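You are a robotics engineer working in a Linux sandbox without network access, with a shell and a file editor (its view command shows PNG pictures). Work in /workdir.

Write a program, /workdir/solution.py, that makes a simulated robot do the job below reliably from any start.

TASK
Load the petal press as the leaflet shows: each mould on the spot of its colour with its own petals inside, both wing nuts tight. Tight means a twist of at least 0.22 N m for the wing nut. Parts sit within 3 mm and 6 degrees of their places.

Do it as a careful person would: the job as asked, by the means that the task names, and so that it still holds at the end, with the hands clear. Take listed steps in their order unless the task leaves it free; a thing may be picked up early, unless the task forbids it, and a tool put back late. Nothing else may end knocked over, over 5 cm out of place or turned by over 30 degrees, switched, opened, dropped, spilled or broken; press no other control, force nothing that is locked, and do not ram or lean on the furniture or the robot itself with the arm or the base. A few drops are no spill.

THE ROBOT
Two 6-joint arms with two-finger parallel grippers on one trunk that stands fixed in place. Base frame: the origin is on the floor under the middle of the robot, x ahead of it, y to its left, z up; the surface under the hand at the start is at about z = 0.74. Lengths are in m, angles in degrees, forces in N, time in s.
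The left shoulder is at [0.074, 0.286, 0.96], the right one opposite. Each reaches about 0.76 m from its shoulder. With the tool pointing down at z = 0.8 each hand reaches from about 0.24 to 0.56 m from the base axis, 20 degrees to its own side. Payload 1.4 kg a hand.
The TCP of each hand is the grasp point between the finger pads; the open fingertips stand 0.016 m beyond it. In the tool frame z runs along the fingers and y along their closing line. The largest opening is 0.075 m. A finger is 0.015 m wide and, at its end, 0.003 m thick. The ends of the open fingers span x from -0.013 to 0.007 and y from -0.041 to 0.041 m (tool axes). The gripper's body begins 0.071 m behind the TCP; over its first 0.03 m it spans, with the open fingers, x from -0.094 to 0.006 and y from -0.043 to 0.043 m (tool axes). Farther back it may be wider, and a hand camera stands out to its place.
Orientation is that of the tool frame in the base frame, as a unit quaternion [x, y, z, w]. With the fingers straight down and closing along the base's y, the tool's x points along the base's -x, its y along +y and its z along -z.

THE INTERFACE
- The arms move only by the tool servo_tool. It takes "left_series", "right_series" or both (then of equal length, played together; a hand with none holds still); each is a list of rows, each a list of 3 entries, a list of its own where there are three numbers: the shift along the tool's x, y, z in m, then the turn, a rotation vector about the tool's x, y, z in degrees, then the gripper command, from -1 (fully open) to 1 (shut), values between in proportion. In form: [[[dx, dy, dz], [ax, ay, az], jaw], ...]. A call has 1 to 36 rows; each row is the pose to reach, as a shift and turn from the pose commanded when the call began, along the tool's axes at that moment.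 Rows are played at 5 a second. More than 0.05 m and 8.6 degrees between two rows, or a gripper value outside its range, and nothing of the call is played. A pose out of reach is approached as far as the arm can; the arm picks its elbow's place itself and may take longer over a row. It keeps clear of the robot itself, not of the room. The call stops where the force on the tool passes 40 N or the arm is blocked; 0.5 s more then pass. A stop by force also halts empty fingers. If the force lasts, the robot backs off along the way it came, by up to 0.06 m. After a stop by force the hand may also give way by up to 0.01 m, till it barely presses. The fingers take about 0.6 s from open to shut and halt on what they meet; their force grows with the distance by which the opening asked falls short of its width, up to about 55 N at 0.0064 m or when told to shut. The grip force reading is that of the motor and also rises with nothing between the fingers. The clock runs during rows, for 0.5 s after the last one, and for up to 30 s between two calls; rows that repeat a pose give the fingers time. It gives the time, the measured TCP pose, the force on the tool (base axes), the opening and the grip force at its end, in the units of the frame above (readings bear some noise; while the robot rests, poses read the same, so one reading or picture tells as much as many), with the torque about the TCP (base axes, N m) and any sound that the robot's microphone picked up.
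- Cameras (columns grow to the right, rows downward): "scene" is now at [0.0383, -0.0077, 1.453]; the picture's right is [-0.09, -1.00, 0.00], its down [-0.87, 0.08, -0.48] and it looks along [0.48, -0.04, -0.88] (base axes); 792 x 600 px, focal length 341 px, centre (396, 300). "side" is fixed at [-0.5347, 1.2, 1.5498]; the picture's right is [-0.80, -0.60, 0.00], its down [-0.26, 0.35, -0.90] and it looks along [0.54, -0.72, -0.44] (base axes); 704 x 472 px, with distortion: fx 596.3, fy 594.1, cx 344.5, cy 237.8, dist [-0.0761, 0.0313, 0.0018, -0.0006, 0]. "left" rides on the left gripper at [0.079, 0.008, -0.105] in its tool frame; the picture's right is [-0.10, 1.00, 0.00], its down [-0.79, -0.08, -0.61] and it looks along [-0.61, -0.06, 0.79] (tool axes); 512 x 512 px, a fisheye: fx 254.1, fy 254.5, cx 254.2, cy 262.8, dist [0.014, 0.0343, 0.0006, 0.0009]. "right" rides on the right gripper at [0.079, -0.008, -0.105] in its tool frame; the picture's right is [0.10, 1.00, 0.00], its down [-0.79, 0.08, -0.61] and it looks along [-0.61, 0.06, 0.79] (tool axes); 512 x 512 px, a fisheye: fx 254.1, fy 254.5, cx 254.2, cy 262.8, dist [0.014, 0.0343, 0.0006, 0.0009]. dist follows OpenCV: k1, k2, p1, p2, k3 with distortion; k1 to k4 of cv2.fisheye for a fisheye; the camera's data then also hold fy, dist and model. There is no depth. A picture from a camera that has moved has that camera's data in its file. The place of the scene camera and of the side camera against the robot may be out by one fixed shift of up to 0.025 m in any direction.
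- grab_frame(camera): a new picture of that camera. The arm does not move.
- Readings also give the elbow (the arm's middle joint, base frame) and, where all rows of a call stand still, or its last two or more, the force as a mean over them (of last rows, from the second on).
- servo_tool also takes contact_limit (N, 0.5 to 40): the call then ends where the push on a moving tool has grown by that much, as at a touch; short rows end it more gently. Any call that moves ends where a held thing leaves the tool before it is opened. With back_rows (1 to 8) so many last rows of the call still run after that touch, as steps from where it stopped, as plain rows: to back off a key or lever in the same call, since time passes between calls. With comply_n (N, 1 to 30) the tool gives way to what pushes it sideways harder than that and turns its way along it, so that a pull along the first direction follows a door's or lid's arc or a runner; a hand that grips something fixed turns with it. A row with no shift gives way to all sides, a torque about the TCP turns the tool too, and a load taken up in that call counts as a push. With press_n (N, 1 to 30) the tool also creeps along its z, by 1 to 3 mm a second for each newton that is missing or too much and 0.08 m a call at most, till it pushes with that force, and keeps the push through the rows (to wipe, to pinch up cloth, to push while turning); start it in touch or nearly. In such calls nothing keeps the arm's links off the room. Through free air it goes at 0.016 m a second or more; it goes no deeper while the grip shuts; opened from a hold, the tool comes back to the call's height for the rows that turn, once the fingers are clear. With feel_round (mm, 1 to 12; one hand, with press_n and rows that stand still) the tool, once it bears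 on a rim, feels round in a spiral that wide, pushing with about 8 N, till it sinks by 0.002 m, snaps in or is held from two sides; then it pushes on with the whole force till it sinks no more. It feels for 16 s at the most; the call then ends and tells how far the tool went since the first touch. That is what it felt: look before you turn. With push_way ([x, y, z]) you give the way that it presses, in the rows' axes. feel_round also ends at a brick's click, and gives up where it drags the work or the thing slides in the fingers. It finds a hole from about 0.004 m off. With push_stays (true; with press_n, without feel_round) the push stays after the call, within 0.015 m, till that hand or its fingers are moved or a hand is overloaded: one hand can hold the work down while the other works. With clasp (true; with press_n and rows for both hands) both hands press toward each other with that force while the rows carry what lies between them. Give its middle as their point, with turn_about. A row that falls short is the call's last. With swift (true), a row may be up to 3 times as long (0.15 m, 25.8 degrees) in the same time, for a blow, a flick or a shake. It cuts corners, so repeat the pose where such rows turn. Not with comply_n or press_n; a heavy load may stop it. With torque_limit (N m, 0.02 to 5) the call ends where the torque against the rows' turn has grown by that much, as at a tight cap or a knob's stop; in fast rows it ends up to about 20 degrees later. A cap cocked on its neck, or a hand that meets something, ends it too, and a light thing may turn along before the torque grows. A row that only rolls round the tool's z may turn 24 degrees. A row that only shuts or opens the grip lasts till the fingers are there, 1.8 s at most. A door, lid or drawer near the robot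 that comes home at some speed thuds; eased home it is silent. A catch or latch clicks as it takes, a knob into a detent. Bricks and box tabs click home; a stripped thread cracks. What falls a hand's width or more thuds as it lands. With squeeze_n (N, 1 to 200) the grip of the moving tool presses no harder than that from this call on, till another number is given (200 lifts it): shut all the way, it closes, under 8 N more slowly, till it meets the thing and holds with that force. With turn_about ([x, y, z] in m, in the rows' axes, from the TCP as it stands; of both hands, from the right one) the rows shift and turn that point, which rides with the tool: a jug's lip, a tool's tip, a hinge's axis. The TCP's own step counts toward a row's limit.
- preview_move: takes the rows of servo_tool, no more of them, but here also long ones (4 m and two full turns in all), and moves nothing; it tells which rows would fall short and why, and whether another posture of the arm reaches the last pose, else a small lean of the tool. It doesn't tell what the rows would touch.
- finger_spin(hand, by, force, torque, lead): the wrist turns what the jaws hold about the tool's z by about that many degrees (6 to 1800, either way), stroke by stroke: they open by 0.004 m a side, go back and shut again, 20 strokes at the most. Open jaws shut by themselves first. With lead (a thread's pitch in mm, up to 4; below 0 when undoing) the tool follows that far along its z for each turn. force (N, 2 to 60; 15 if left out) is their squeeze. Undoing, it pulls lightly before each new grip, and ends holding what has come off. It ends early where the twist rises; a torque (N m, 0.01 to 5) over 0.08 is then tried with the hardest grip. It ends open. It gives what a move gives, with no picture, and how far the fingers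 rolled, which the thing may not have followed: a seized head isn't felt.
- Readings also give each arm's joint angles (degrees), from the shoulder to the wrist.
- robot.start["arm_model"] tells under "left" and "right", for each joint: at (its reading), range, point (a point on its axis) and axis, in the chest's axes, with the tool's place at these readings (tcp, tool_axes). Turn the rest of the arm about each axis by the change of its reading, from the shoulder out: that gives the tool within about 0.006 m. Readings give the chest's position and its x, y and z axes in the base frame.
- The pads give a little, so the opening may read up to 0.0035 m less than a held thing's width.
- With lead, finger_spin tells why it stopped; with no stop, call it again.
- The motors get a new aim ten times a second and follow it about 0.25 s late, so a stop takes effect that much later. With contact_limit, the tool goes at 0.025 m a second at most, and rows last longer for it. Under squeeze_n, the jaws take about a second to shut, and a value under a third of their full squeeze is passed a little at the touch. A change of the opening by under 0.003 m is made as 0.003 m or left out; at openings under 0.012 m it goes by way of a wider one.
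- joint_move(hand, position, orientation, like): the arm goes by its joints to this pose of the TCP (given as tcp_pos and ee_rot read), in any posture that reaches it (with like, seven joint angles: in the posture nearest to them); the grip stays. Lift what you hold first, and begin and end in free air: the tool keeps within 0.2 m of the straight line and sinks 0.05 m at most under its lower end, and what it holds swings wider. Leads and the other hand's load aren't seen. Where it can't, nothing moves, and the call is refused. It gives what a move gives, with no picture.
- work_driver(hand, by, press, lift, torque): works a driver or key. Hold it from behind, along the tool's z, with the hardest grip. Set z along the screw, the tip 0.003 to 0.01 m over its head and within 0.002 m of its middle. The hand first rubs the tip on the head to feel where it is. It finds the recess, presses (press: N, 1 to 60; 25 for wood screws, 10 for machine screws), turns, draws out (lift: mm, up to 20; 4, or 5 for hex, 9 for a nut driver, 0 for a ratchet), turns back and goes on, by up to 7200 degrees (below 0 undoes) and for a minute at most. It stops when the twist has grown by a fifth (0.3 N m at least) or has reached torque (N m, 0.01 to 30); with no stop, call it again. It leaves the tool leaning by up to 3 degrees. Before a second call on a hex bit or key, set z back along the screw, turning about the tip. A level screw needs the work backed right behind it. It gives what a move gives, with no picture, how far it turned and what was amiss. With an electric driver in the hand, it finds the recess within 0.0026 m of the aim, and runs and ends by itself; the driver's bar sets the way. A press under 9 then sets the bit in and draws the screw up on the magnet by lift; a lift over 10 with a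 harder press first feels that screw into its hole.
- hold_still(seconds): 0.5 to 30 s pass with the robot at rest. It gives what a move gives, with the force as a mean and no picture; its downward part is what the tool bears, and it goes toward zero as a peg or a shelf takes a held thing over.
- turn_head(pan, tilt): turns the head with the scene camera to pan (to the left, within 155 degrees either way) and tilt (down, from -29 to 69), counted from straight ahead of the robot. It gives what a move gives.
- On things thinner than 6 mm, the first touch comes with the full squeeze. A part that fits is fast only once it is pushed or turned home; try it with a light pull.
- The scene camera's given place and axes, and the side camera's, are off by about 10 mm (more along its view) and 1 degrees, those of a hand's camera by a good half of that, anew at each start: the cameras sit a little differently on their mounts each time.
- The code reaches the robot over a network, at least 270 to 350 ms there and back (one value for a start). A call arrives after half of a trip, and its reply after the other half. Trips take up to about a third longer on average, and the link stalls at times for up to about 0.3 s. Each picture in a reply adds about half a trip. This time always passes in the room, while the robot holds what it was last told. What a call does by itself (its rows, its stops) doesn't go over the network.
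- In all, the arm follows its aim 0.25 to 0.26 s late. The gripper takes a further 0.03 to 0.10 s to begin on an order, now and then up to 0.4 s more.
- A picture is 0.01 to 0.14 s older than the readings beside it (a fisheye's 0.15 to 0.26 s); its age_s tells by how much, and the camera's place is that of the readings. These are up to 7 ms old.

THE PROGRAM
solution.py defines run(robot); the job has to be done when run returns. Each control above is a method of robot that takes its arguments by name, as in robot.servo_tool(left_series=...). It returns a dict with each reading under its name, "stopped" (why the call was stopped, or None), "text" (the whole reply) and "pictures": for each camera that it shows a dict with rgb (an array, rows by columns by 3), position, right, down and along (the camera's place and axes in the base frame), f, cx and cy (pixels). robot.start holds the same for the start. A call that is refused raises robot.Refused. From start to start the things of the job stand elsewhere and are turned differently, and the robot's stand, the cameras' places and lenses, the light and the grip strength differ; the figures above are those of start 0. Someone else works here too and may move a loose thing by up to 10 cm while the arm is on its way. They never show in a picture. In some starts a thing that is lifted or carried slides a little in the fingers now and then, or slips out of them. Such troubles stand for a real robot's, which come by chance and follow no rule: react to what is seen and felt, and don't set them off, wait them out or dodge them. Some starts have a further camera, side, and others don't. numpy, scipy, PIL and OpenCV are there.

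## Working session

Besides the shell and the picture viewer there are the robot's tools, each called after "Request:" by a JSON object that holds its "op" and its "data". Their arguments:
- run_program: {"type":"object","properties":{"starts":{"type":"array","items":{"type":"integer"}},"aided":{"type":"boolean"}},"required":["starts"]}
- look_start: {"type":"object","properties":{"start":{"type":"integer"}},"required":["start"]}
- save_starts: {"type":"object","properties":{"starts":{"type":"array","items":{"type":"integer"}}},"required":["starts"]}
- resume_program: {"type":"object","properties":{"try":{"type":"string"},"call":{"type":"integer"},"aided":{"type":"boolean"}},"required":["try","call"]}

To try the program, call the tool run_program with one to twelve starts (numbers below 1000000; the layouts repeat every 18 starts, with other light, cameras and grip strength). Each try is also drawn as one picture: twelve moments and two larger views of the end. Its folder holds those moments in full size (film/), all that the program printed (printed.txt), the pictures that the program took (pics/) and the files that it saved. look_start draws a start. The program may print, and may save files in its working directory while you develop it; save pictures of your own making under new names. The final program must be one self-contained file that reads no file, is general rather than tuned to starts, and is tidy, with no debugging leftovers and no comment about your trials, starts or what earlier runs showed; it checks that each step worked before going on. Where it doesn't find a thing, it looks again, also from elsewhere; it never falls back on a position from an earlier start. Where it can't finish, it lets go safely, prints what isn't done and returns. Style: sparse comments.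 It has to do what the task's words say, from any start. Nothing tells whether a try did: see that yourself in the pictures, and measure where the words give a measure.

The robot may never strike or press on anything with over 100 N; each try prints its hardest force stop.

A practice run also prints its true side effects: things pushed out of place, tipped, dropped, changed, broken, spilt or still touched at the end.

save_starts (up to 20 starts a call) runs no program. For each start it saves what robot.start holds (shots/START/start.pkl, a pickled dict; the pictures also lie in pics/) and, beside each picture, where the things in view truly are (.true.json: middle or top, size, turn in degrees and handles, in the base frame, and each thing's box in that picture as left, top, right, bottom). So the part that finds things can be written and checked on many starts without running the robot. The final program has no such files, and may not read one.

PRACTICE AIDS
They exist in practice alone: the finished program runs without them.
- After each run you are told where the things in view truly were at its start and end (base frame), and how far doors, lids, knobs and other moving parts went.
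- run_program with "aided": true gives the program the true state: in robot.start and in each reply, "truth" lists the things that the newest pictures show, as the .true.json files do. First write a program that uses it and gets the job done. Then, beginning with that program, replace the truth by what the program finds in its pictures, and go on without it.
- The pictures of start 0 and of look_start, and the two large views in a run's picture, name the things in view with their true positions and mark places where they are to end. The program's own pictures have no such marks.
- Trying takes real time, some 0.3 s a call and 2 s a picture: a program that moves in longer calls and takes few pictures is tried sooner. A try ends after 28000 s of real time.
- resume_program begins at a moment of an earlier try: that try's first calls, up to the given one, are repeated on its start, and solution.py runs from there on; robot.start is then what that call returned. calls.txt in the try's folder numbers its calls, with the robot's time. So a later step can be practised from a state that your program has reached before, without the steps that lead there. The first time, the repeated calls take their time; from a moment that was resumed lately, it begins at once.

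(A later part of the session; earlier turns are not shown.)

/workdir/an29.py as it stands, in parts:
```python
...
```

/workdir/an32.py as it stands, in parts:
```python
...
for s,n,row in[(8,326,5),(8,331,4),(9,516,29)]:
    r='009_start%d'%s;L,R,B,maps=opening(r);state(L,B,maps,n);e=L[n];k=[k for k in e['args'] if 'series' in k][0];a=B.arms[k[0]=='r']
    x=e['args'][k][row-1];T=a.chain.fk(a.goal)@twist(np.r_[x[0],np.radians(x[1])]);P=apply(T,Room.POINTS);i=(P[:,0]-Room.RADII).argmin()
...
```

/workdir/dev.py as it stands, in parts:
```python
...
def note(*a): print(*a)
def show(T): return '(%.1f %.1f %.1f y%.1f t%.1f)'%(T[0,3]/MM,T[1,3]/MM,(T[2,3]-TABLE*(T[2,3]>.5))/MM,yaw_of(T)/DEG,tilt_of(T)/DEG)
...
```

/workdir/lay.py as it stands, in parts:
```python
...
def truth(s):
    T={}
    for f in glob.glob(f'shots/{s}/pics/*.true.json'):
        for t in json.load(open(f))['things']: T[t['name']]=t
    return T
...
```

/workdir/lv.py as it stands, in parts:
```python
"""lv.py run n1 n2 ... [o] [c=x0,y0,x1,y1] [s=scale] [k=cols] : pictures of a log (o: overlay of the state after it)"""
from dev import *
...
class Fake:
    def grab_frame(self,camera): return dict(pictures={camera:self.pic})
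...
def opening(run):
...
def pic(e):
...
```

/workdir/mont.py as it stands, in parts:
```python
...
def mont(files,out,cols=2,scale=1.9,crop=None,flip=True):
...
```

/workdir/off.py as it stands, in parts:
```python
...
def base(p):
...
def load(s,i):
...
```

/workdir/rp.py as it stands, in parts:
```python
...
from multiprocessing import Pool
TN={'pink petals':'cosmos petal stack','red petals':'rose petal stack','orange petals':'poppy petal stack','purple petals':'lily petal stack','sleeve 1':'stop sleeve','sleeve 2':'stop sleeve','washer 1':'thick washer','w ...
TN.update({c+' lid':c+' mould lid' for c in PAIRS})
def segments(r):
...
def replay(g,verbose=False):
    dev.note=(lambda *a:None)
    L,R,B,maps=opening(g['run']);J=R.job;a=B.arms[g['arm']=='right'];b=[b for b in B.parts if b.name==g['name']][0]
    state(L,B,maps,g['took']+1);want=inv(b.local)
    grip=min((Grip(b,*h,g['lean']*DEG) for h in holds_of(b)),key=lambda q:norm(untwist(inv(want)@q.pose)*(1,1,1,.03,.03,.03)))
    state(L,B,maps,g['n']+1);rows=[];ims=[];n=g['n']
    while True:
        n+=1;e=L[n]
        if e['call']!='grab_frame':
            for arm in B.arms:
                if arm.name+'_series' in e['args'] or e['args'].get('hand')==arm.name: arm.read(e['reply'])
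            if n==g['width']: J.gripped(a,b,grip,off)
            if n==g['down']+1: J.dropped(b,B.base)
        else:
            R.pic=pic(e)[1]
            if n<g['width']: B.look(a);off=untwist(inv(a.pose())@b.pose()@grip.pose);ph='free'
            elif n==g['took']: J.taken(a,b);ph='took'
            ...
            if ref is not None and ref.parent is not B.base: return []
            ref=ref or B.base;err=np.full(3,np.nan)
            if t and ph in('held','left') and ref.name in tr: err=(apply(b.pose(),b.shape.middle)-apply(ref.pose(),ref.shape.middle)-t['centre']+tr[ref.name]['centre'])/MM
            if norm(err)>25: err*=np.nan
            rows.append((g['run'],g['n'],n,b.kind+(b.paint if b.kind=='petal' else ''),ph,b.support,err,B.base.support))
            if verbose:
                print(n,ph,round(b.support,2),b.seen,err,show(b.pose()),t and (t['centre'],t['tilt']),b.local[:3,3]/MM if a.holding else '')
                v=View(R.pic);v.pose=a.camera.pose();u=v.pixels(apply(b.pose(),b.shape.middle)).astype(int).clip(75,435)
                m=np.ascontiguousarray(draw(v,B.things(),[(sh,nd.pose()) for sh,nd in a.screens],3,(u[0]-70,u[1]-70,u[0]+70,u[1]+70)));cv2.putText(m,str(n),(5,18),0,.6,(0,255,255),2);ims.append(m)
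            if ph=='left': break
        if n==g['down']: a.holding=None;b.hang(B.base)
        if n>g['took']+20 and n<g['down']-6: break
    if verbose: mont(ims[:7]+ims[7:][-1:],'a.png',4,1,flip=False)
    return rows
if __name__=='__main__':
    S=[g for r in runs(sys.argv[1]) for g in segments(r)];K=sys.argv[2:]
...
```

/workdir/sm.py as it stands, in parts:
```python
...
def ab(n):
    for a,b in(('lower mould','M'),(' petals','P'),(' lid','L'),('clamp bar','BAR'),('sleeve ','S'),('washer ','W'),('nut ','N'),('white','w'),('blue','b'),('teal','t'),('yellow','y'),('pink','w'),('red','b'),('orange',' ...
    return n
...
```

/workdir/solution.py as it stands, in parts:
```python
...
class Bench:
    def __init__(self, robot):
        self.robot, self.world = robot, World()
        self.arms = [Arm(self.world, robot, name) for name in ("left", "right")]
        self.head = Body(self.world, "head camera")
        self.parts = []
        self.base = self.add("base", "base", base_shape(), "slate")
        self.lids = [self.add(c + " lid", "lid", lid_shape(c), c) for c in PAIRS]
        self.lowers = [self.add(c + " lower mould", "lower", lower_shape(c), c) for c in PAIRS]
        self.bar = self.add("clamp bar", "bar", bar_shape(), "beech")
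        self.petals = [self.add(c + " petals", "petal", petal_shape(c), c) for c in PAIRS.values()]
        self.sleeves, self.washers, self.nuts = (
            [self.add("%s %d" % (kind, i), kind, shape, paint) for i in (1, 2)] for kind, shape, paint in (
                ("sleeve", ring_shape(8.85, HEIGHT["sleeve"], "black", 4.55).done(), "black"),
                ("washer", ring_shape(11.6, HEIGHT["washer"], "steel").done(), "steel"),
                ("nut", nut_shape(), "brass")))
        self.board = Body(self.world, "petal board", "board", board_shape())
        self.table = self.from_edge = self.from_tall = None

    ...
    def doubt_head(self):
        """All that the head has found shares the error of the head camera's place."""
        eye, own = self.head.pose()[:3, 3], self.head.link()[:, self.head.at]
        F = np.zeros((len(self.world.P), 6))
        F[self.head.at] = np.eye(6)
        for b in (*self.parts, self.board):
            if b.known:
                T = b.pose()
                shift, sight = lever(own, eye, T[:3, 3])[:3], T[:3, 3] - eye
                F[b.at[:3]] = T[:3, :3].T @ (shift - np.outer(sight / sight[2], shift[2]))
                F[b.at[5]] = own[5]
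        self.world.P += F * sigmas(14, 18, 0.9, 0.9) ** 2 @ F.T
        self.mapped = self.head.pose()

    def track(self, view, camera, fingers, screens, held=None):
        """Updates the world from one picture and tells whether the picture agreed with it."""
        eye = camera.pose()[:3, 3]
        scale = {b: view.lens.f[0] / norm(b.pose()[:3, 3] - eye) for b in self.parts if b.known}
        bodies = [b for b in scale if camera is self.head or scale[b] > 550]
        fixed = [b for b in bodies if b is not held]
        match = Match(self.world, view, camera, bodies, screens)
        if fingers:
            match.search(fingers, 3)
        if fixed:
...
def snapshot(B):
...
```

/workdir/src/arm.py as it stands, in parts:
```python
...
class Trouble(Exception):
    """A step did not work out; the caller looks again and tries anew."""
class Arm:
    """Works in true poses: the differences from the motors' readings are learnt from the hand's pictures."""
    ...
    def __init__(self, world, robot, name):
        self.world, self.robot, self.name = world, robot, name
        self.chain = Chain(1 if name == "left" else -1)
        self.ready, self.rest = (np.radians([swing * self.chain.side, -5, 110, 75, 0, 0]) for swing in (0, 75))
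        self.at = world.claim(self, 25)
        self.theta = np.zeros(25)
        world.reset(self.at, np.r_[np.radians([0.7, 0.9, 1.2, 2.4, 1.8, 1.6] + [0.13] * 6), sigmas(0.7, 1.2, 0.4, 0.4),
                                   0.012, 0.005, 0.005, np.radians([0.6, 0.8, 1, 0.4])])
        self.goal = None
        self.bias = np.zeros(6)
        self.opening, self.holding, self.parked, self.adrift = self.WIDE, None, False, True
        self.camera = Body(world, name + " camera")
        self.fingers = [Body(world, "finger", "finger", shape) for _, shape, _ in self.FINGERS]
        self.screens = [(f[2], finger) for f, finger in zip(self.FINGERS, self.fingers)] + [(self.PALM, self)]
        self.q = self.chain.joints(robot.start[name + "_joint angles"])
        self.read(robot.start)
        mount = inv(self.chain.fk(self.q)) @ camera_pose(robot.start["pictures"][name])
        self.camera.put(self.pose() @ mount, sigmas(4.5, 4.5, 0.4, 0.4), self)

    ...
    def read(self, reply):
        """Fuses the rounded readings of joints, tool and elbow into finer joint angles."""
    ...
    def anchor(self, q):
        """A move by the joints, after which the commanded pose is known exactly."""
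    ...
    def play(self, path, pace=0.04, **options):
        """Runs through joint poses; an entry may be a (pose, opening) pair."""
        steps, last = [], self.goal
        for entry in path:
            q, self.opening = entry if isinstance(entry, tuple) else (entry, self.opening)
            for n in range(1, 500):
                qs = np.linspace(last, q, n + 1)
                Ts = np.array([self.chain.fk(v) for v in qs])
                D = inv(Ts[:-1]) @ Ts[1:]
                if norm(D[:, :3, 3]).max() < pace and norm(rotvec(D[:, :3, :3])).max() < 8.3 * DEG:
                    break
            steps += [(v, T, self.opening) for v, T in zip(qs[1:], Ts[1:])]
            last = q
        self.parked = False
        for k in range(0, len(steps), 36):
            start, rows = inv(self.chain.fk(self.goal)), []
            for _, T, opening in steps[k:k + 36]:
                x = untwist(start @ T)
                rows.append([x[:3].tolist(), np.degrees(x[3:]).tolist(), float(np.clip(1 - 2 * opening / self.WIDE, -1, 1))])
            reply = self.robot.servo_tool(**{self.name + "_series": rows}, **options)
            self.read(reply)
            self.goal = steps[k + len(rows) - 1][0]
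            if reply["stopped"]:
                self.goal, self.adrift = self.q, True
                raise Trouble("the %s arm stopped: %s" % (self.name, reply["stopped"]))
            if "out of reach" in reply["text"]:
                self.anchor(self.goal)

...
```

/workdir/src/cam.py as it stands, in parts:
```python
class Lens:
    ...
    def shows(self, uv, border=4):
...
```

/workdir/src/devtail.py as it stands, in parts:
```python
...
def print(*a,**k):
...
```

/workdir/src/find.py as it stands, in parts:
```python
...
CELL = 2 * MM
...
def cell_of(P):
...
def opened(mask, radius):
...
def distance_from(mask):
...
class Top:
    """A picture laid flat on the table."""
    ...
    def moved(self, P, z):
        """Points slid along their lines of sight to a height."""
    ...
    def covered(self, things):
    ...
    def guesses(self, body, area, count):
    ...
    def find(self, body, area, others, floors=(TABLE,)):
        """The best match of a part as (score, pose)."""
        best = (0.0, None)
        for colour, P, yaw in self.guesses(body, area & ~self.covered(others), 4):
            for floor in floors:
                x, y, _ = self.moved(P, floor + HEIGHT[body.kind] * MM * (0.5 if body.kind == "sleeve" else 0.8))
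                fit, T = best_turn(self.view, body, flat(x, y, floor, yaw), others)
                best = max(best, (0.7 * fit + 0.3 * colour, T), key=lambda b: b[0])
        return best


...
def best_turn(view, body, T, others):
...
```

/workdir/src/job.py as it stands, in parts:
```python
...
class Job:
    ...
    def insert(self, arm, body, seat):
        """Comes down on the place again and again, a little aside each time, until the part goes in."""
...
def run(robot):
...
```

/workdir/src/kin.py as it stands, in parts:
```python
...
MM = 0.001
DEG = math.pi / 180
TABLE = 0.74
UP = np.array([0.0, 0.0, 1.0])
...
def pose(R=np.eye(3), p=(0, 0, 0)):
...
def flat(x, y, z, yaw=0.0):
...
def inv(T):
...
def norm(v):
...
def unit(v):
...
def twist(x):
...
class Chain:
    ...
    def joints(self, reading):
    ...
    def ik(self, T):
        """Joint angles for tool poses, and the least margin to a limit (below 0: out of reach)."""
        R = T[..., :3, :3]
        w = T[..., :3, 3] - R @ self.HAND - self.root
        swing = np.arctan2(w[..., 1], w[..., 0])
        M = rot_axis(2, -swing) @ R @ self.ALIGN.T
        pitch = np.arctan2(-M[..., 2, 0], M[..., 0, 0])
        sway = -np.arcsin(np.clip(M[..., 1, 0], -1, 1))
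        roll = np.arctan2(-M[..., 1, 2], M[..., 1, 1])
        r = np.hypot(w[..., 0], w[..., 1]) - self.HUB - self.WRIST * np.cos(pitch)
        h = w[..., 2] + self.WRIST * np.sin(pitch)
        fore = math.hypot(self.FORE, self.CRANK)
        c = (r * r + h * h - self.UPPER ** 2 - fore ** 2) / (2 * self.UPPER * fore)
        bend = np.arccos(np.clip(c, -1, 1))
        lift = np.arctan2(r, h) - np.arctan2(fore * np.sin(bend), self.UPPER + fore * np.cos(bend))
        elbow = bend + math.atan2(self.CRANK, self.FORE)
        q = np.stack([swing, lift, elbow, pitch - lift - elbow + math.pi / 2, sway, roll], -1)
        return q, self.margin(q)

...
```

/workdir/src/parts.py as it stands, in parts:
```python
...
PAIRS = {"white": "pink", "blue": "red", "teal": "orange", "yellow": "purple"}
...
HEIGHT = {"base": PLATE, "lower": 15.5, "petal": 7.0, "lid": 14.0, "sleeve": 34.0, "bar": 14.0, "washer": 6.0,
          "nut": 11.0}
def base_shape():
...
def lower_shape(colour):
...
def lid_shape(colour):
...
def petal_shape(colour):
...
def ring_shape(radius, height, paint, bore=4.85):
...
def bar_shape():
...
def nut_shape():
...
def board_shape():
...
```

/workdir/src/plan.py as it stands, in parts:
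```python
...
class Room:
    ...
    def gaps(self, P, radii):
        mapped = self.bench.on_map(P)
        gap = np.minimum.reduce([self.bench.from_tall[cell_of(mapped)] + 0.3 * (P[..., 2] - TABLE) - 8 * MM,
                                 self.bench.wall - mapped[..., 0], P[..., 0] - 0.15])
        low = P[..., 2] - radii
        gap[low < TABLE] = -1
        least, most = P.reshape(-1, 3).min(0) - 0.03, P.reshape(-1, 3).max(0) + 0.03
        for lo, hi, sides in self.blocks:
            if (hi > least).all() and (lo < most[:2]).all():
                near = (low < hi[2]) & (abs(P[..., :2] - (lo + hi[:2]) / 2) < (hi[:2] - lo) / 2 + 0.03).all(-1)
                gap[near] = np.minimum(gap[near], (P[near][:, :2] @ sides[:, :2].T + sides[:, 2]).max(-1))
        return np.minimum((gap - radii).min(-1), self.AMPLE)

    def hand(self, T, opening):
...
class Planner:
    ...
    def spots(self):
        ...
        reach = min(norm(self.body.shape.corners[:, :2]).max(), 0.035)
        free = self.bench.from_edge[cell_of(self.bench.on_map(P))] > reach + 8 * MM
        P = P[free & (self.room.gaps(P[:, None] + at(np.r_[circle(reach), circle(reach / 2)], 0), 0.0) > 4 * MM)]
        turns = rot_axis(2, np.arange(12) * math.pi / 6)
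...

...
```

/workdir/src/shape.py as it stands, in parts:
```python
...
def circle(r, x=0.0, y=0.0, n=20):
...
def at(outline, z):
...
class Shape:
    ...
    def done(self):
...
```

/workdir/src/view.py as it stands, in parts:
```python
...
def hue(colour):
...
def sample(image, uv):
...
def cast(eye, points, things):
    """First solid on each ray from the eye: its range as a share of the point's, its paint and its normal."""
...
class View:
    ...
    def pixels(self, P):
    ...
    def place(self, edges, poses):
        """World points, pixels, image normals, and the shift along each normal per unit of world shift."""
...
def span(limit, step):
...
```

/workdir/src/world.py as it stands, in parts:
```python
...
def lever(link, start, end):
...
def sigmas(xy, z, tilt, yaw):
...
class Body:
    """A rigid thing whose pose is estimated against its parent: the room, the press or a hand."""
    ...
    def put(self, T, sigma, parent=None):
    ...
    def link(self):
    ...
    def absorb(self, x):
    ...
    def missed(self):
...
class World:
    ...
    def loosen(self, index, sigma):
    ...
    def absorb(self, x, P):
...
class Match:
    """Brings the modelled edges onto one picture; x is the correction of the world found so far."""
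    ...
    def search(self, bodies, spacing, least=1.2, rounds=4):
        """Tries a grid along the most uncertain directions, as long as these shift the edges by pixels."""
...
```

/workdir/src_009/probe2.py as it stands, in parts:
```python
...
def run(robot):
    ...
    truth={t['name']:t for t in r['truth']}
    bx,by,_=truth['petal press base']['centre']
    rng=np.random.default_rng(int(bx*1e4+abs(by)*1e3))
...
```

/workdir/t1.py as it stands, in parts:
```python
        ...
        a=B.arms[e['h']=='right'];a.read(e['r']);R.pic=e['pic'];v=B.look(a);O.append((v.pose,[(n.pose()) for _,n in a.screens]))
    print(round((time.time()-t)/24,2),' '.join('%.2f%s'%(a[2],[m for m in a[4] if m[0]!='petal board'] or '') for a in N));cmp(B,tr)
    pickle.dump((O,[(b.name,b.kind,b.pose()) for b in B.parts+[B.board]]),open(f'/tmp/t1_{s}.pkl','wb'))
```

View /workdir/a.png

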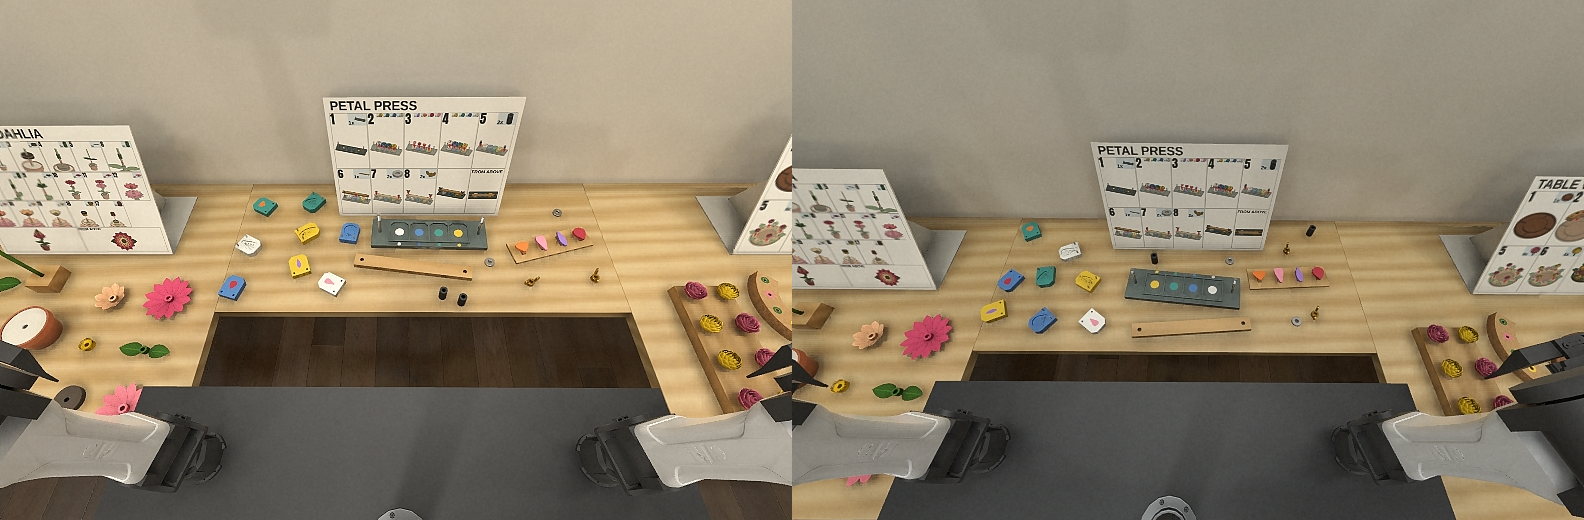

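```bash
cd /workdir && cp -r src src_010 && python ed.py <<'E'
    def margin(self, q):
        return np.minimum(q - self.LOW, self.HIGH - q).min(-1)
==>
    def margin(self, q):
        return np.minimum(q - self.LOW, self.HIGH - q).min(-1)

    def wrist(self, T):
        """The frame of the wrist's motor for tool poses; the motor stands out along its x."""
        centre = T[..., :3, 3] - T[..., :3, :3] @ self.HAND
        side = unit(np.cross(UP, centre - self.root))
        out = unit(np.cross(T[..., :3, 2], side))
        return pose(np.stack([out, side, np.cross(out, side)], -1), centre)
--
def apply(T, P):
    return np.asarray(P, float) @ T[:3, :3].T + T[:3, 3]
==>
def apply(T, P):
    return np.asarray(P, float) @ T[:3, :3].T + T[:3, 3]


def apply_each(T, P):
    return P @ np.swapaxes(T[:, :3, :3], 1, 2) + T[:, None, :3, 3]
--
        self.goal = None
        self.bias = np.zeros(6)
        self.opening, self.holding, self.parked, self.adrift = self.WIDE, None, False, True
==>
        self.bias = np.zeros(6)
        self.opening, self.holding, self.parked, self.other = self.WIDE, None, False, None
--
        self.q = self.chain.joints(robot.start[name + "_joint angles"])
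==>
        self.q = self.goal = self.chain.joints(robot.start[name + "_joint angles"])
--
        reply = self.robot.joint_move(hand=self.name, position=T[:3, 3].tolist(),
                                      orientation=Rotation.from_matrix(T[:3, :3]).as_quat().tolist())
        self.read(reply)
        self.goal, self.adrift = (self.q, True) if reply["stopped"] else (q, False)
==>
        try:
            reply = self.robot.joint_move(hand=self.name, position=T[:3, 3].tolist(),
                                          orientation=Rotation.from_matrix(T[:3, :3]).as_quat().tolist(),
                                          like=self.chain.reading(q))
        except self.robot.Refused:
            return False
        self.arrive(reply, q)
        return True

    def arrive(self, reply, goal):
        """After a stop, both arms are commanded to where they stand."""
        self.read(reply)
        self.goal = goal
        if reply["stopped"]:
            self.other.read(reply)
            self.goal, self.other.goal = self.q, self.other.q
            raise Trouble("the %s arm %s" % (self.name, reply["stopped"]))
--
            self.read(reply)
            self.goal = steps[k + len(rows) - 1][0]
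            if reply["stopped"]:
                self.goal, self.adrift = self.q, True
                raise Trouble("the %s arm stopped: %s" % (self.name, reply["stopped"]))
            if "out of reach" in reply["text"]:
                self.anchor(self.goal)
==>
            self.arrive(reply, steps[k + len(rows) - 1][0])
            if "out of reach" in reply["text"]:
                self.anchor(self.q)
--
    def frames(self, q):
==>
    def reading(self, q):
        angles = np.degrees(q * [-self.side, 1, 1, 1, -self.side, -self.side]) + [0, 0, 0, 0, 90, 0]
        return np.insert(angles, 2, 0).tolist()

    def frames(self, q):
--
        self.parent, self.local = None, np.eye(4)
==>
        self.parent, self.local, self.seat = None, np.eye(4), None
--
        self.parent, self.known = parent, True
==>
        self.parent, self.known, self.seat = parent, True, None
--
    def hang(self, parent):
==>
    def move(self, T):
        self.local = self.local @ inv(self.pose()) @ T

    def forget(self):
        self.local, self.parent, self.known, self.seat = self.pose(), None, False, None

    def hang(self, parent):
--
        return self.seen >= 12 and self.support < 0.42
==>
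        return self.seen >= 12 and self.support < 0.42

    def gone(self):
        return self.seen >= (20 if self.seat is None else 50) and self.support < 0.18
--
                outline = np.stack(cell_of(self.moved(apply(T, corners), self.LEVEL))[::-1], -1)
                cv2.fillConvexPoly(mask, cv2.convexHull(outline.astype(np.int32)), 1)
==>
                P = apply(T, corners)
                if P[:, 2].max() < self.eye[2] - 0.01:
                    outline = np.stack(cell_of(self.moved(P, self.LEVEL))[::-1], -1)
                    cv2.fillConvexPoly(mask, cv2.convexHull(outline.astype(np.int32)), 1)
--
    def find(self, body, area, others, floors=(TABLE,)):
        """The best match of a part as (score, pose)."""
        best = (0.0, None)
        for colour, P, yaw in self.guesses(body, area & ~self.covered(others), 4):
            for floor in floors:
==>
    def find(self, body, area, others, floors):
        """The best match of a part as (score, pose); it may lie on the given floors or on other things."""
        best = (0.0, None)
        for colour, P, yaw in self.guesses(body, area, 4):
            reach = cast(self.eye, P[None], others)[0][0] if others else np.inf
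            under = self.eye[2] + (P - self.eye)[2] * reach
            for floor in floors + [under] * (TABLE < float(under) < TABLE + 0.07):
--
        self.shown = view.lens.shows(uv)
==>
        self.points, self.shown = P, view.lens.shows(uv)
E
cat > src/bench.py <<'E'


# ---------------------------------------------------------------- looking

class Bench:
    def __init__(self, robot):
        self.robot, self.world = robot, World()
        self.arms = [Arm(self.world, robot, name) for name in ("left", "right")]
        self.arms[1].other, self.arms[0].other = self.arms
        self.head = Body(self.world, "head camera")
        self.parts = []
        self.base = self.add("base", "base", base_shape(), "slate")
        self.lids = [self.add(c + " lid", "lid", lid_shape(c), c) for c in PAIRS]
        self.lowers = [self.add(c + " lower mould", "lower", lower_shape(c), c) for c in PAIRS]
        self.bar = self.add("clamp bar", "bar", bar_shape(), "beech")
        self.petals = [self.add(c + " petal stack", "petal", petal_shape(c), c) for c in PAIRS.values()]
        self.sleeves, self.washers, self.nuts = (
            [self.add("%s %d" % (kind, i), kind, shape, paint) for i in (1, 2)] for kind, shape, paint in (
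                ("sleeve", ring_shape(8.85, HEIGHT["sleeve"], "black", 4.55).done(), "black"),
                ("washer", ring_shape(11.6, HEIGHT["washer"], "steel").done(), "steel"),
                ("nut", nut_shape(), "brass")))
        self.board = Body(self.world, "petal board", "board", board_shape())
        self.table = self.from_edge = self.from_tall = self.wall = self.mapped = None
        self.changed = False

    def add(self, name, kind, shape, paint):
        self.parts.append(Body(self.world, name, kind, shape, paint))
        return self.parts[-1]

    def picture(self, camera):
        return View(self.robot.grab_frame(camera=camera)["pictures"][camera])

    # ------------------------------------------------------------ the table

    def map_table(self, top):
        _, label, stats, _ = cv2.connectedComponentsWithStats(opened(top.like("wood") > 0.6, 4 * MM).astype(np.uint8))
        wood = label == 1 + stats[1:, cv2.CC_STAT_AREA].argmax()
        table = distance_from(distance_from(wood | top.covered(solids([self.base]))) > 0.065) > 0.058
        across = top.points[0, :, 1] - self.base.pose()[1, 3]
        self.table = table & (abs(across) < 0.59)
        ends = np.where(wood, top.moved(top.points, TABLE)[..., 0], 0).max(0)
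        back, slope = min((np.percentile((ends - s * across)[abs(across) < 0.6], 85), s) for s in span(0.2, 0.005))
        self.wall = np.array([-1, slope, 0, back - slope * self.base.pose()[1, 3]])

    def map_clutter(self, top):
        """Finds what is not bare table, and the feet of the leaflets that stand on it."""
        clutter = (top.like("wood") < 0.5) & (distance_from(top.covered(solids([*self.parts, self.board]))) > 6 * MM)
        self.from_edge = distance_from(opened(clutter, 4 * MM))
        pale = (top.hue[2] > math.log(110)) & (top.hue[0] < 0.2) & (top.hue[1] < 0.3)
        ahead = top.points[..., 0] > self.base.pose()[0, 3] - 0.1
        foot = (~np.maximum.accumulate(opened(clutter & pale, 8 * MM) & ahead)).sum(0)
        flank = abs(np.roll(foot, 3) - np.roll(foot, -3)) > 7
        foot = minimum_filter1d(np.where(flank, CELLS[0], foot), 7)
        tall = np.arange(CELLS[0])[:, None] >= foot + 3
        self.from_tall = distance_from(tall) - np.cumsum(tall, 0) * CELL

    def on_map(self, P):
        """Where these points would be if the head camera had truly been where its first picture said."""
        P = apply(self.mapped @ inv(self.head.pose()), P * (1, 1, 0) + TABLE * UP) - self.mapped[:3, 3]
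        return self.mapped[:3, 3] + P * (TABLE - self.mapped[2, 3]) / P[..., 2:]

    def place_board(self):
        stacks = [(b.pose(), x) for b, x in zip(self.petals, (-26, 78, -78, 26)) if b.known]
        if len(stacks) > 1:
            way, centre = np.polyfit([x * MM for _, x in stacks], [T[:2, 3] for T, _ in stacks], 1)
            self.board.put(flat(*centre, TABLE, math.atan2(way[1], way[0])), sigmas(1.5, 0.05, 0.05, 1))

    def doubt_head(self):
        """All that the head has found shares the error of the head camera's place."""
        eye, own = self.head.pose()[:3, 3], self.head.link()[:, self.head.at]
        F = np.zeros((len(self.world.P), 6))
        F[self.head.at] = np.eye(6)
        for b in (*self.parts, self.board):
            if b.known:
                T = b.pose()
                shift, sight = lever(own, eye, T[:3, 3])[:3], T[:3, 3] - eye
                F[b.at[:3]] = T[:3, :3].T @ (shift - np.outer(sight / sight[2], shift[2]))
                F[b.at[5]] = own[5]
        self.world.P += F * sigmas(14, 18, 0.9, 0.9) ** 2 @ F.T
        self.mapped = self.head.pose()

    # ------------------------------------------------------------ finding parts

    def seek(self, top, body, least, screens=()):
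        """Searches the free table, and also on top of other things near where the part was last seen."""
        others = [b for b in self.parts if b is not body and b.parent is not body]
        things = solids(others) + [(shape, node.pose()) for shape, node in screens]
        near = norm(top.points - top.moved(body.pose()[:3, 3], top.LEVEL)) < (0.06 if body.seat is None else 0)
        area = (near | ~top.covered(things)) & ~top.covered(solids(b for b in others if b.shape is body.shape))
        floors = [TABLE + PEDESTAL * MM] * (body.kind == "petal")
        floors += [TABLE] * (self.mapped is not None or not floors)
        score, T = top.find(body, area if body is self.base else area & self.table, things, floors)
        note("seek", body.name, round(score, 2), None if T is None else show(T))
        if score < least or in_view(top.view, body.shape, T, screens) < 0.8:
            return False
        loose = 0.05 if T[2, 3] in floors else 3
        body.put(T, sigmas(2.5, loose, loose, 0.05 if body.kind in ROUND else 0.2 / body.shape.radius))
        body.sure, body.seen = False, 0
        return True

    def explore(self):
        """Maps the table and the kit from the head's first picture."""
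        view = self.picture("scene")
        top = Top(view)
        if not self.seek(top, self.base, 0.55):
            return False
        self.head.put(view.pose, sigmas(0.01, 0.01, 0.001, 0.001))
        self.map_table(top)
        for b in self.parts[1:]:
            self.seek(top, b, LEAST.get(b.kind, 0.55))
        self.track(view, self.head)
        self.place_board()
        self.map_clutter(top)
        self.doubt_head()
        return True

    def survey(self):
        """Looks with the head for all that is lost or has moved; the arms have to be out of the way."""
        view = self.picture("scene")
        self.track(view, self.head)
        top, self.changed = Top(view), False
        for b in self.parts[1:]:
            if b.missed() and b.parent is None:
                b.forget()
        if self.base.support < 0.6 and self.seek(top, self.base, 0.45):
            self.track(view, self.head)
        for b in sorted(self.parts[1:], key=lambda b: b.known):
            if not b.known or b.missed():
                self.seek(top, b, 0.72 if b.known else LEAST.get(b.kind, 0.55))

    # ------------------------------------------------------------ following parts

    def track(self, view, camera, fingers=(), screens=(), held=None):
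        """Updates the world from one picture and tells whether the picture agreed with it."""
        eye = camera.pose()[:3, 3]
        for b in self.parts:
            b.seen = 0
        scale = {b: view.lens.f[0] / norm(b.pose()[:3, 3] - eye) for b in self.parts if b.known}
        bodies = [b for b in scale if camera is self.head or scale[b] > 550]
        fixed = [b for b in bodies if b is not held]
        match = Match(self.world, view, camera, bodies, screens)
        if fingers:
            match.search(fingers, 3)
        if fixed:
            match.search(fixed, 8)
            match.fit([*fixed, *fingers], 7, (4, 3, 2.5, 2, 1.6, 1.3))
        for b in bodies:
            doubt = np.sqrt(self.world.P[b.at, b.at]) * np.repeat((1, b.shape.radius), 3)
            if not b.sure and scale[b] > 900 and in_view(view, b.shape, b.pose(), screens) > 0.9:
                view.pose = camera.pose(match.x)
                others = [(o.shape, o.pose(match.x)) for o in bodies if o is not b]
                fit, T = best_turn(view, b, b.pose(match.x), others + [(s, n.pose(match.x)) for s, n in screens])
                if fit > 0.55:
                    b.local = b.local @ twist(match.x[b.at]) @ inv(b.pose(match.x)) @ T @ inv(twist(match.x[b.at]))
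                    b.sure = scale[b] > 1300
            elif doubt.max() * scale[b] > 1:
                match.search([b], 3, rounds=3)
        agreed = match.fit([*bodies, *fingers], 2 if self.mapped is None else 4)
        if any(b.missed() for b in bodies):
            agreed = match.fit([b for b in (*bodies, *fingers) if not b.missed()])
        note("track", camera.name, round(agreed, 2), "missed:", [(b.name, int(b.seen), round(float(b.support), 2)) for b in bodies if b.missed()])
        self.world.absorb(match.x, match.P)
        view.pose = camera.pose()
        for b in fixed:
            if b.seat is None:
                self.world.loosen(b.at, sigmas(0.08, 0.005, 0.005, 0.003 / b.shape.radius))
        return agreed > 0.5

    def follow(self, view, arm):
        return self.track(view, arm.camera, [] if arm.holding else arm.fingers, arm.screens, arm.holding)

    def look(self, arm, wanted=None):
        """Takes a picture with a hand, and notes what has been moved."""
        view = self.picture(arm.name)
        self.follow(view, arm)
        if self.base.seen > 150 and self.base.support < 0.5:
            self.world.loosen(self.base.at, sigmas(5, 0, 0, 3))
            self.follow(view, arm)
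        gone = [b for b in self.parts if b is not arm.holding and (b.missed() if b is wanted else b.gone())]
        for b in gone:
            if b.seat is None and b is not self.base:
                b.forget()
        if not all(b.known for b in self.parts):
            top = Top(view)
            gone = set(gone) - {b for b in self.parts if not b.known and self.seek(top, b, 0.66, arm.screens)}
        self.changed |= bool(gone)
        return view

    def confirm(self, view, arm, body, seat, sigma, least):
        """Takes a part as seated if the picture supports that well enough."""
        before = body.local, body.parent, body.known, self.world.P.copy()
        body.put(self.base.pose() @ seat, sigma, self.base)
        match = Match(self.world, view, arm.camera, [b for b in self.parts if b.known], arm.screens)
        match.search([body], 3)
        match.fit([body], 3)
        note("confirm", body.name, body.support, least, match.x[body.at] / sigma)
        if body.support > least and norm(match.x[body.at] / sigma) < 6:
            self.world.absorb(match.x, match.P)
            body.seat, body.sure = seat, True
        else:
            body.local, body.parent, body.known, self.world.P = before
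E
python ed.py <<'E'
def probes(body):
==>
def solids(bodies):
    return [(b.shape, b.pose()) for b in bodies if b.known]


def in_view(view, shape, T, screens):
    """The share of a part that is in the picture and not behind the hand."""
    P = apply(T, shape.rows[::5, :3])
    free = view.lens.shows(view.pixels(P))
    if screens:
        free &= cast(view.pose[:3, 3], P, [(s, node.pose()) for s, node in screens])[0] > 1
    return free.mean()


def probes(body):
--
CELLS = (330, 730)
==>
CELLS = (350, 730)
LEAST = {"petal": 0.44}
--
PLATE, RIB, PITCH, STUD, STUD_TOP = 15.4, 5.0, 49.6, 124.2, 84.0
==>
PLATE, RIB, PITCH, STUD, STUD_TOP, PEDESTAL = 15.4, 5.0, 49.6, 124.2, 84.0, 16.0
ROUND = ("sleeve", "washer")
--
from scipy.spatial import ConvexHull
==>
from scipy.ndimage import minimum_filter1d
from scipy.spatial import ConvexHull
E
cat > an33.py <<'E'
"""explore on first head pictures of all layouts; draws maps"""
from lv import *
import dev
RUN={s:'009_start%d'%s for s in range(18)};RUN.update({s:'010_start%d'%s for s in(1,2,7,11)});RUN.update({s:'008_start%d'%s for s in(4,13)})
NAMES={'petal press base':'base','clamp bar':'clamp bar',**{c+' lower mould':c+' lower mould' for c in PAIRS},**{c+' mould lid':c+' lid' for c in PAIRS}}
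def explored(run):
    L,R,B,maps=opening(run);n=1
    while L[n]['call']!='grab_frame': n+=1
    R.pic=pic(L[n])[1];S=[];dev.note=lambda *a:S.append(a) if a[0]=='seek' else None
    B.explore();top=Top(View(R.pic));N={b.name:b for b in B.parts};H=[];z=[]
    s=int(run.split('start')[1])%18;seen=set()
    for f in glob.glob(f'shots/{s}/pics/*.true.json'):
        t=json.load(open(f));t=t if isinstance(t,list) else t.get('things',t)
        for o in t:
            if o['name'] in NAMES and o['name'] not in seen:
                seen.add(o['name']);b=N[NAMES[o['name']]];H+=list(b.link()[:2]);z+=list(np.array(o['centre'][:2])-b.pose()[:2,3])
    H=np.array(H);P=B.world.P;K=P@H.T@np.linalg.inv(H@P@H.T+1e-6*np.eye(len(H)));B.world.absorb(K@z,P-K@H@P)
    for a in B.arms: a.q=a.goal=a.rest;a.parked=True
    return R,B,top,S
if __name__=='__main__':
    ims=[];out={}
    for s in range(18):
        R,B,top,S=explored(RUN[s]);out[s]=(snapshot(B),{a:getattr(B,a) for a in('table','from_edge','from_tall','wall','mapped')})
        m=B.on_map(B.base.pose()[:3,3]);print(s,[(a[1][:8],round(float(a[2]),2)) for a in S if a[2]<.68],'wall %.0f leaflet %.0f slope %.1f'%(np.r_[m,1]@B.wall/MM,B.from_tall[cell_of(m)]/MM,B.wall[1]/DEG))
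        im=np.ascontiguousarray(np.clip(sample(top.view.image,top.view.pixels(top.moved(top.points*(1,1,0)+TABLE*UP,TABLE))),0,255).astype('uint8')[...,::-1])
        im[abs(B.from_tall)<2.5*MM]=(0,0,255);im[abs(top.points@B.wall[:3]+B.wall[3])<2*MM]=(255,0,0)
        for b in B.parts:
            if b.known: cv2.circle(im,[int(v) for v in cell_of(B.on_map(b.pose()[:3,3]))[::-1]],3,(0,255,0),-1)
        im=np.ascontiguousarray(cv2.resize(im[::-1,::-1],None,fx=.7,fy=.7,interpolation=cv2.INTER_AREA));cv2.putText(im,str(s),(5,18),0,.6,(0,255,255),2);ims.append(im)
    pickle.dump(out,open('layouts.pkl','wb'));mont(ims,'a.png',3,1,flip=False)
E
sed -i 's/B.things()/solids(B.parts)/' lv.py rp.py an29.py; python an33.py
```

```text
0 [] wall 226 leaflet 96 slope -0.3
1 [] wall 241 leaflet 124 slope 0.6
2 [] wall 185 leaflet 64 slope -0.3
3 [] wall 203 leaflet 72 slope -0.9
4 [('pink pet', 0.66), ('orange p', 0.58)] wall 186 leaflet 70 slope -0.3
5 [] wall 226 leaflet 80 slope 0.0
6 [] wall 189 leaflet 71 slope 0.0
7 [('orange p', 0.66)] wall 237 leaflet 108 slope -1.1
8 [('pink pet', 0.67)] wall 186 leaflet 64 slope 0.9
9 [] wall 193 leaflet 70 slope 0.0
10 [] wall 224 leaflet 90 slope -1.4
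11 [] wall 194 leaflet 78 slope 0.0
12 [('orange p', 0.58), ('sleeve 2', 0.57)] wall 219 leaflet 98 slope -0.3
13 [] wall 202 leaflet 84 slope 1.7
14 [('pink pet', 0.65), ('orange p', 0.59)] wall 188 leaflet 72 slope -2.3
15 [] wall 229 leaflet 106 slope 0.9
16 [] wall 208 leaflet 84 slope 0.9
17 [] wall 186 leaflet 66 slope -0.3
```

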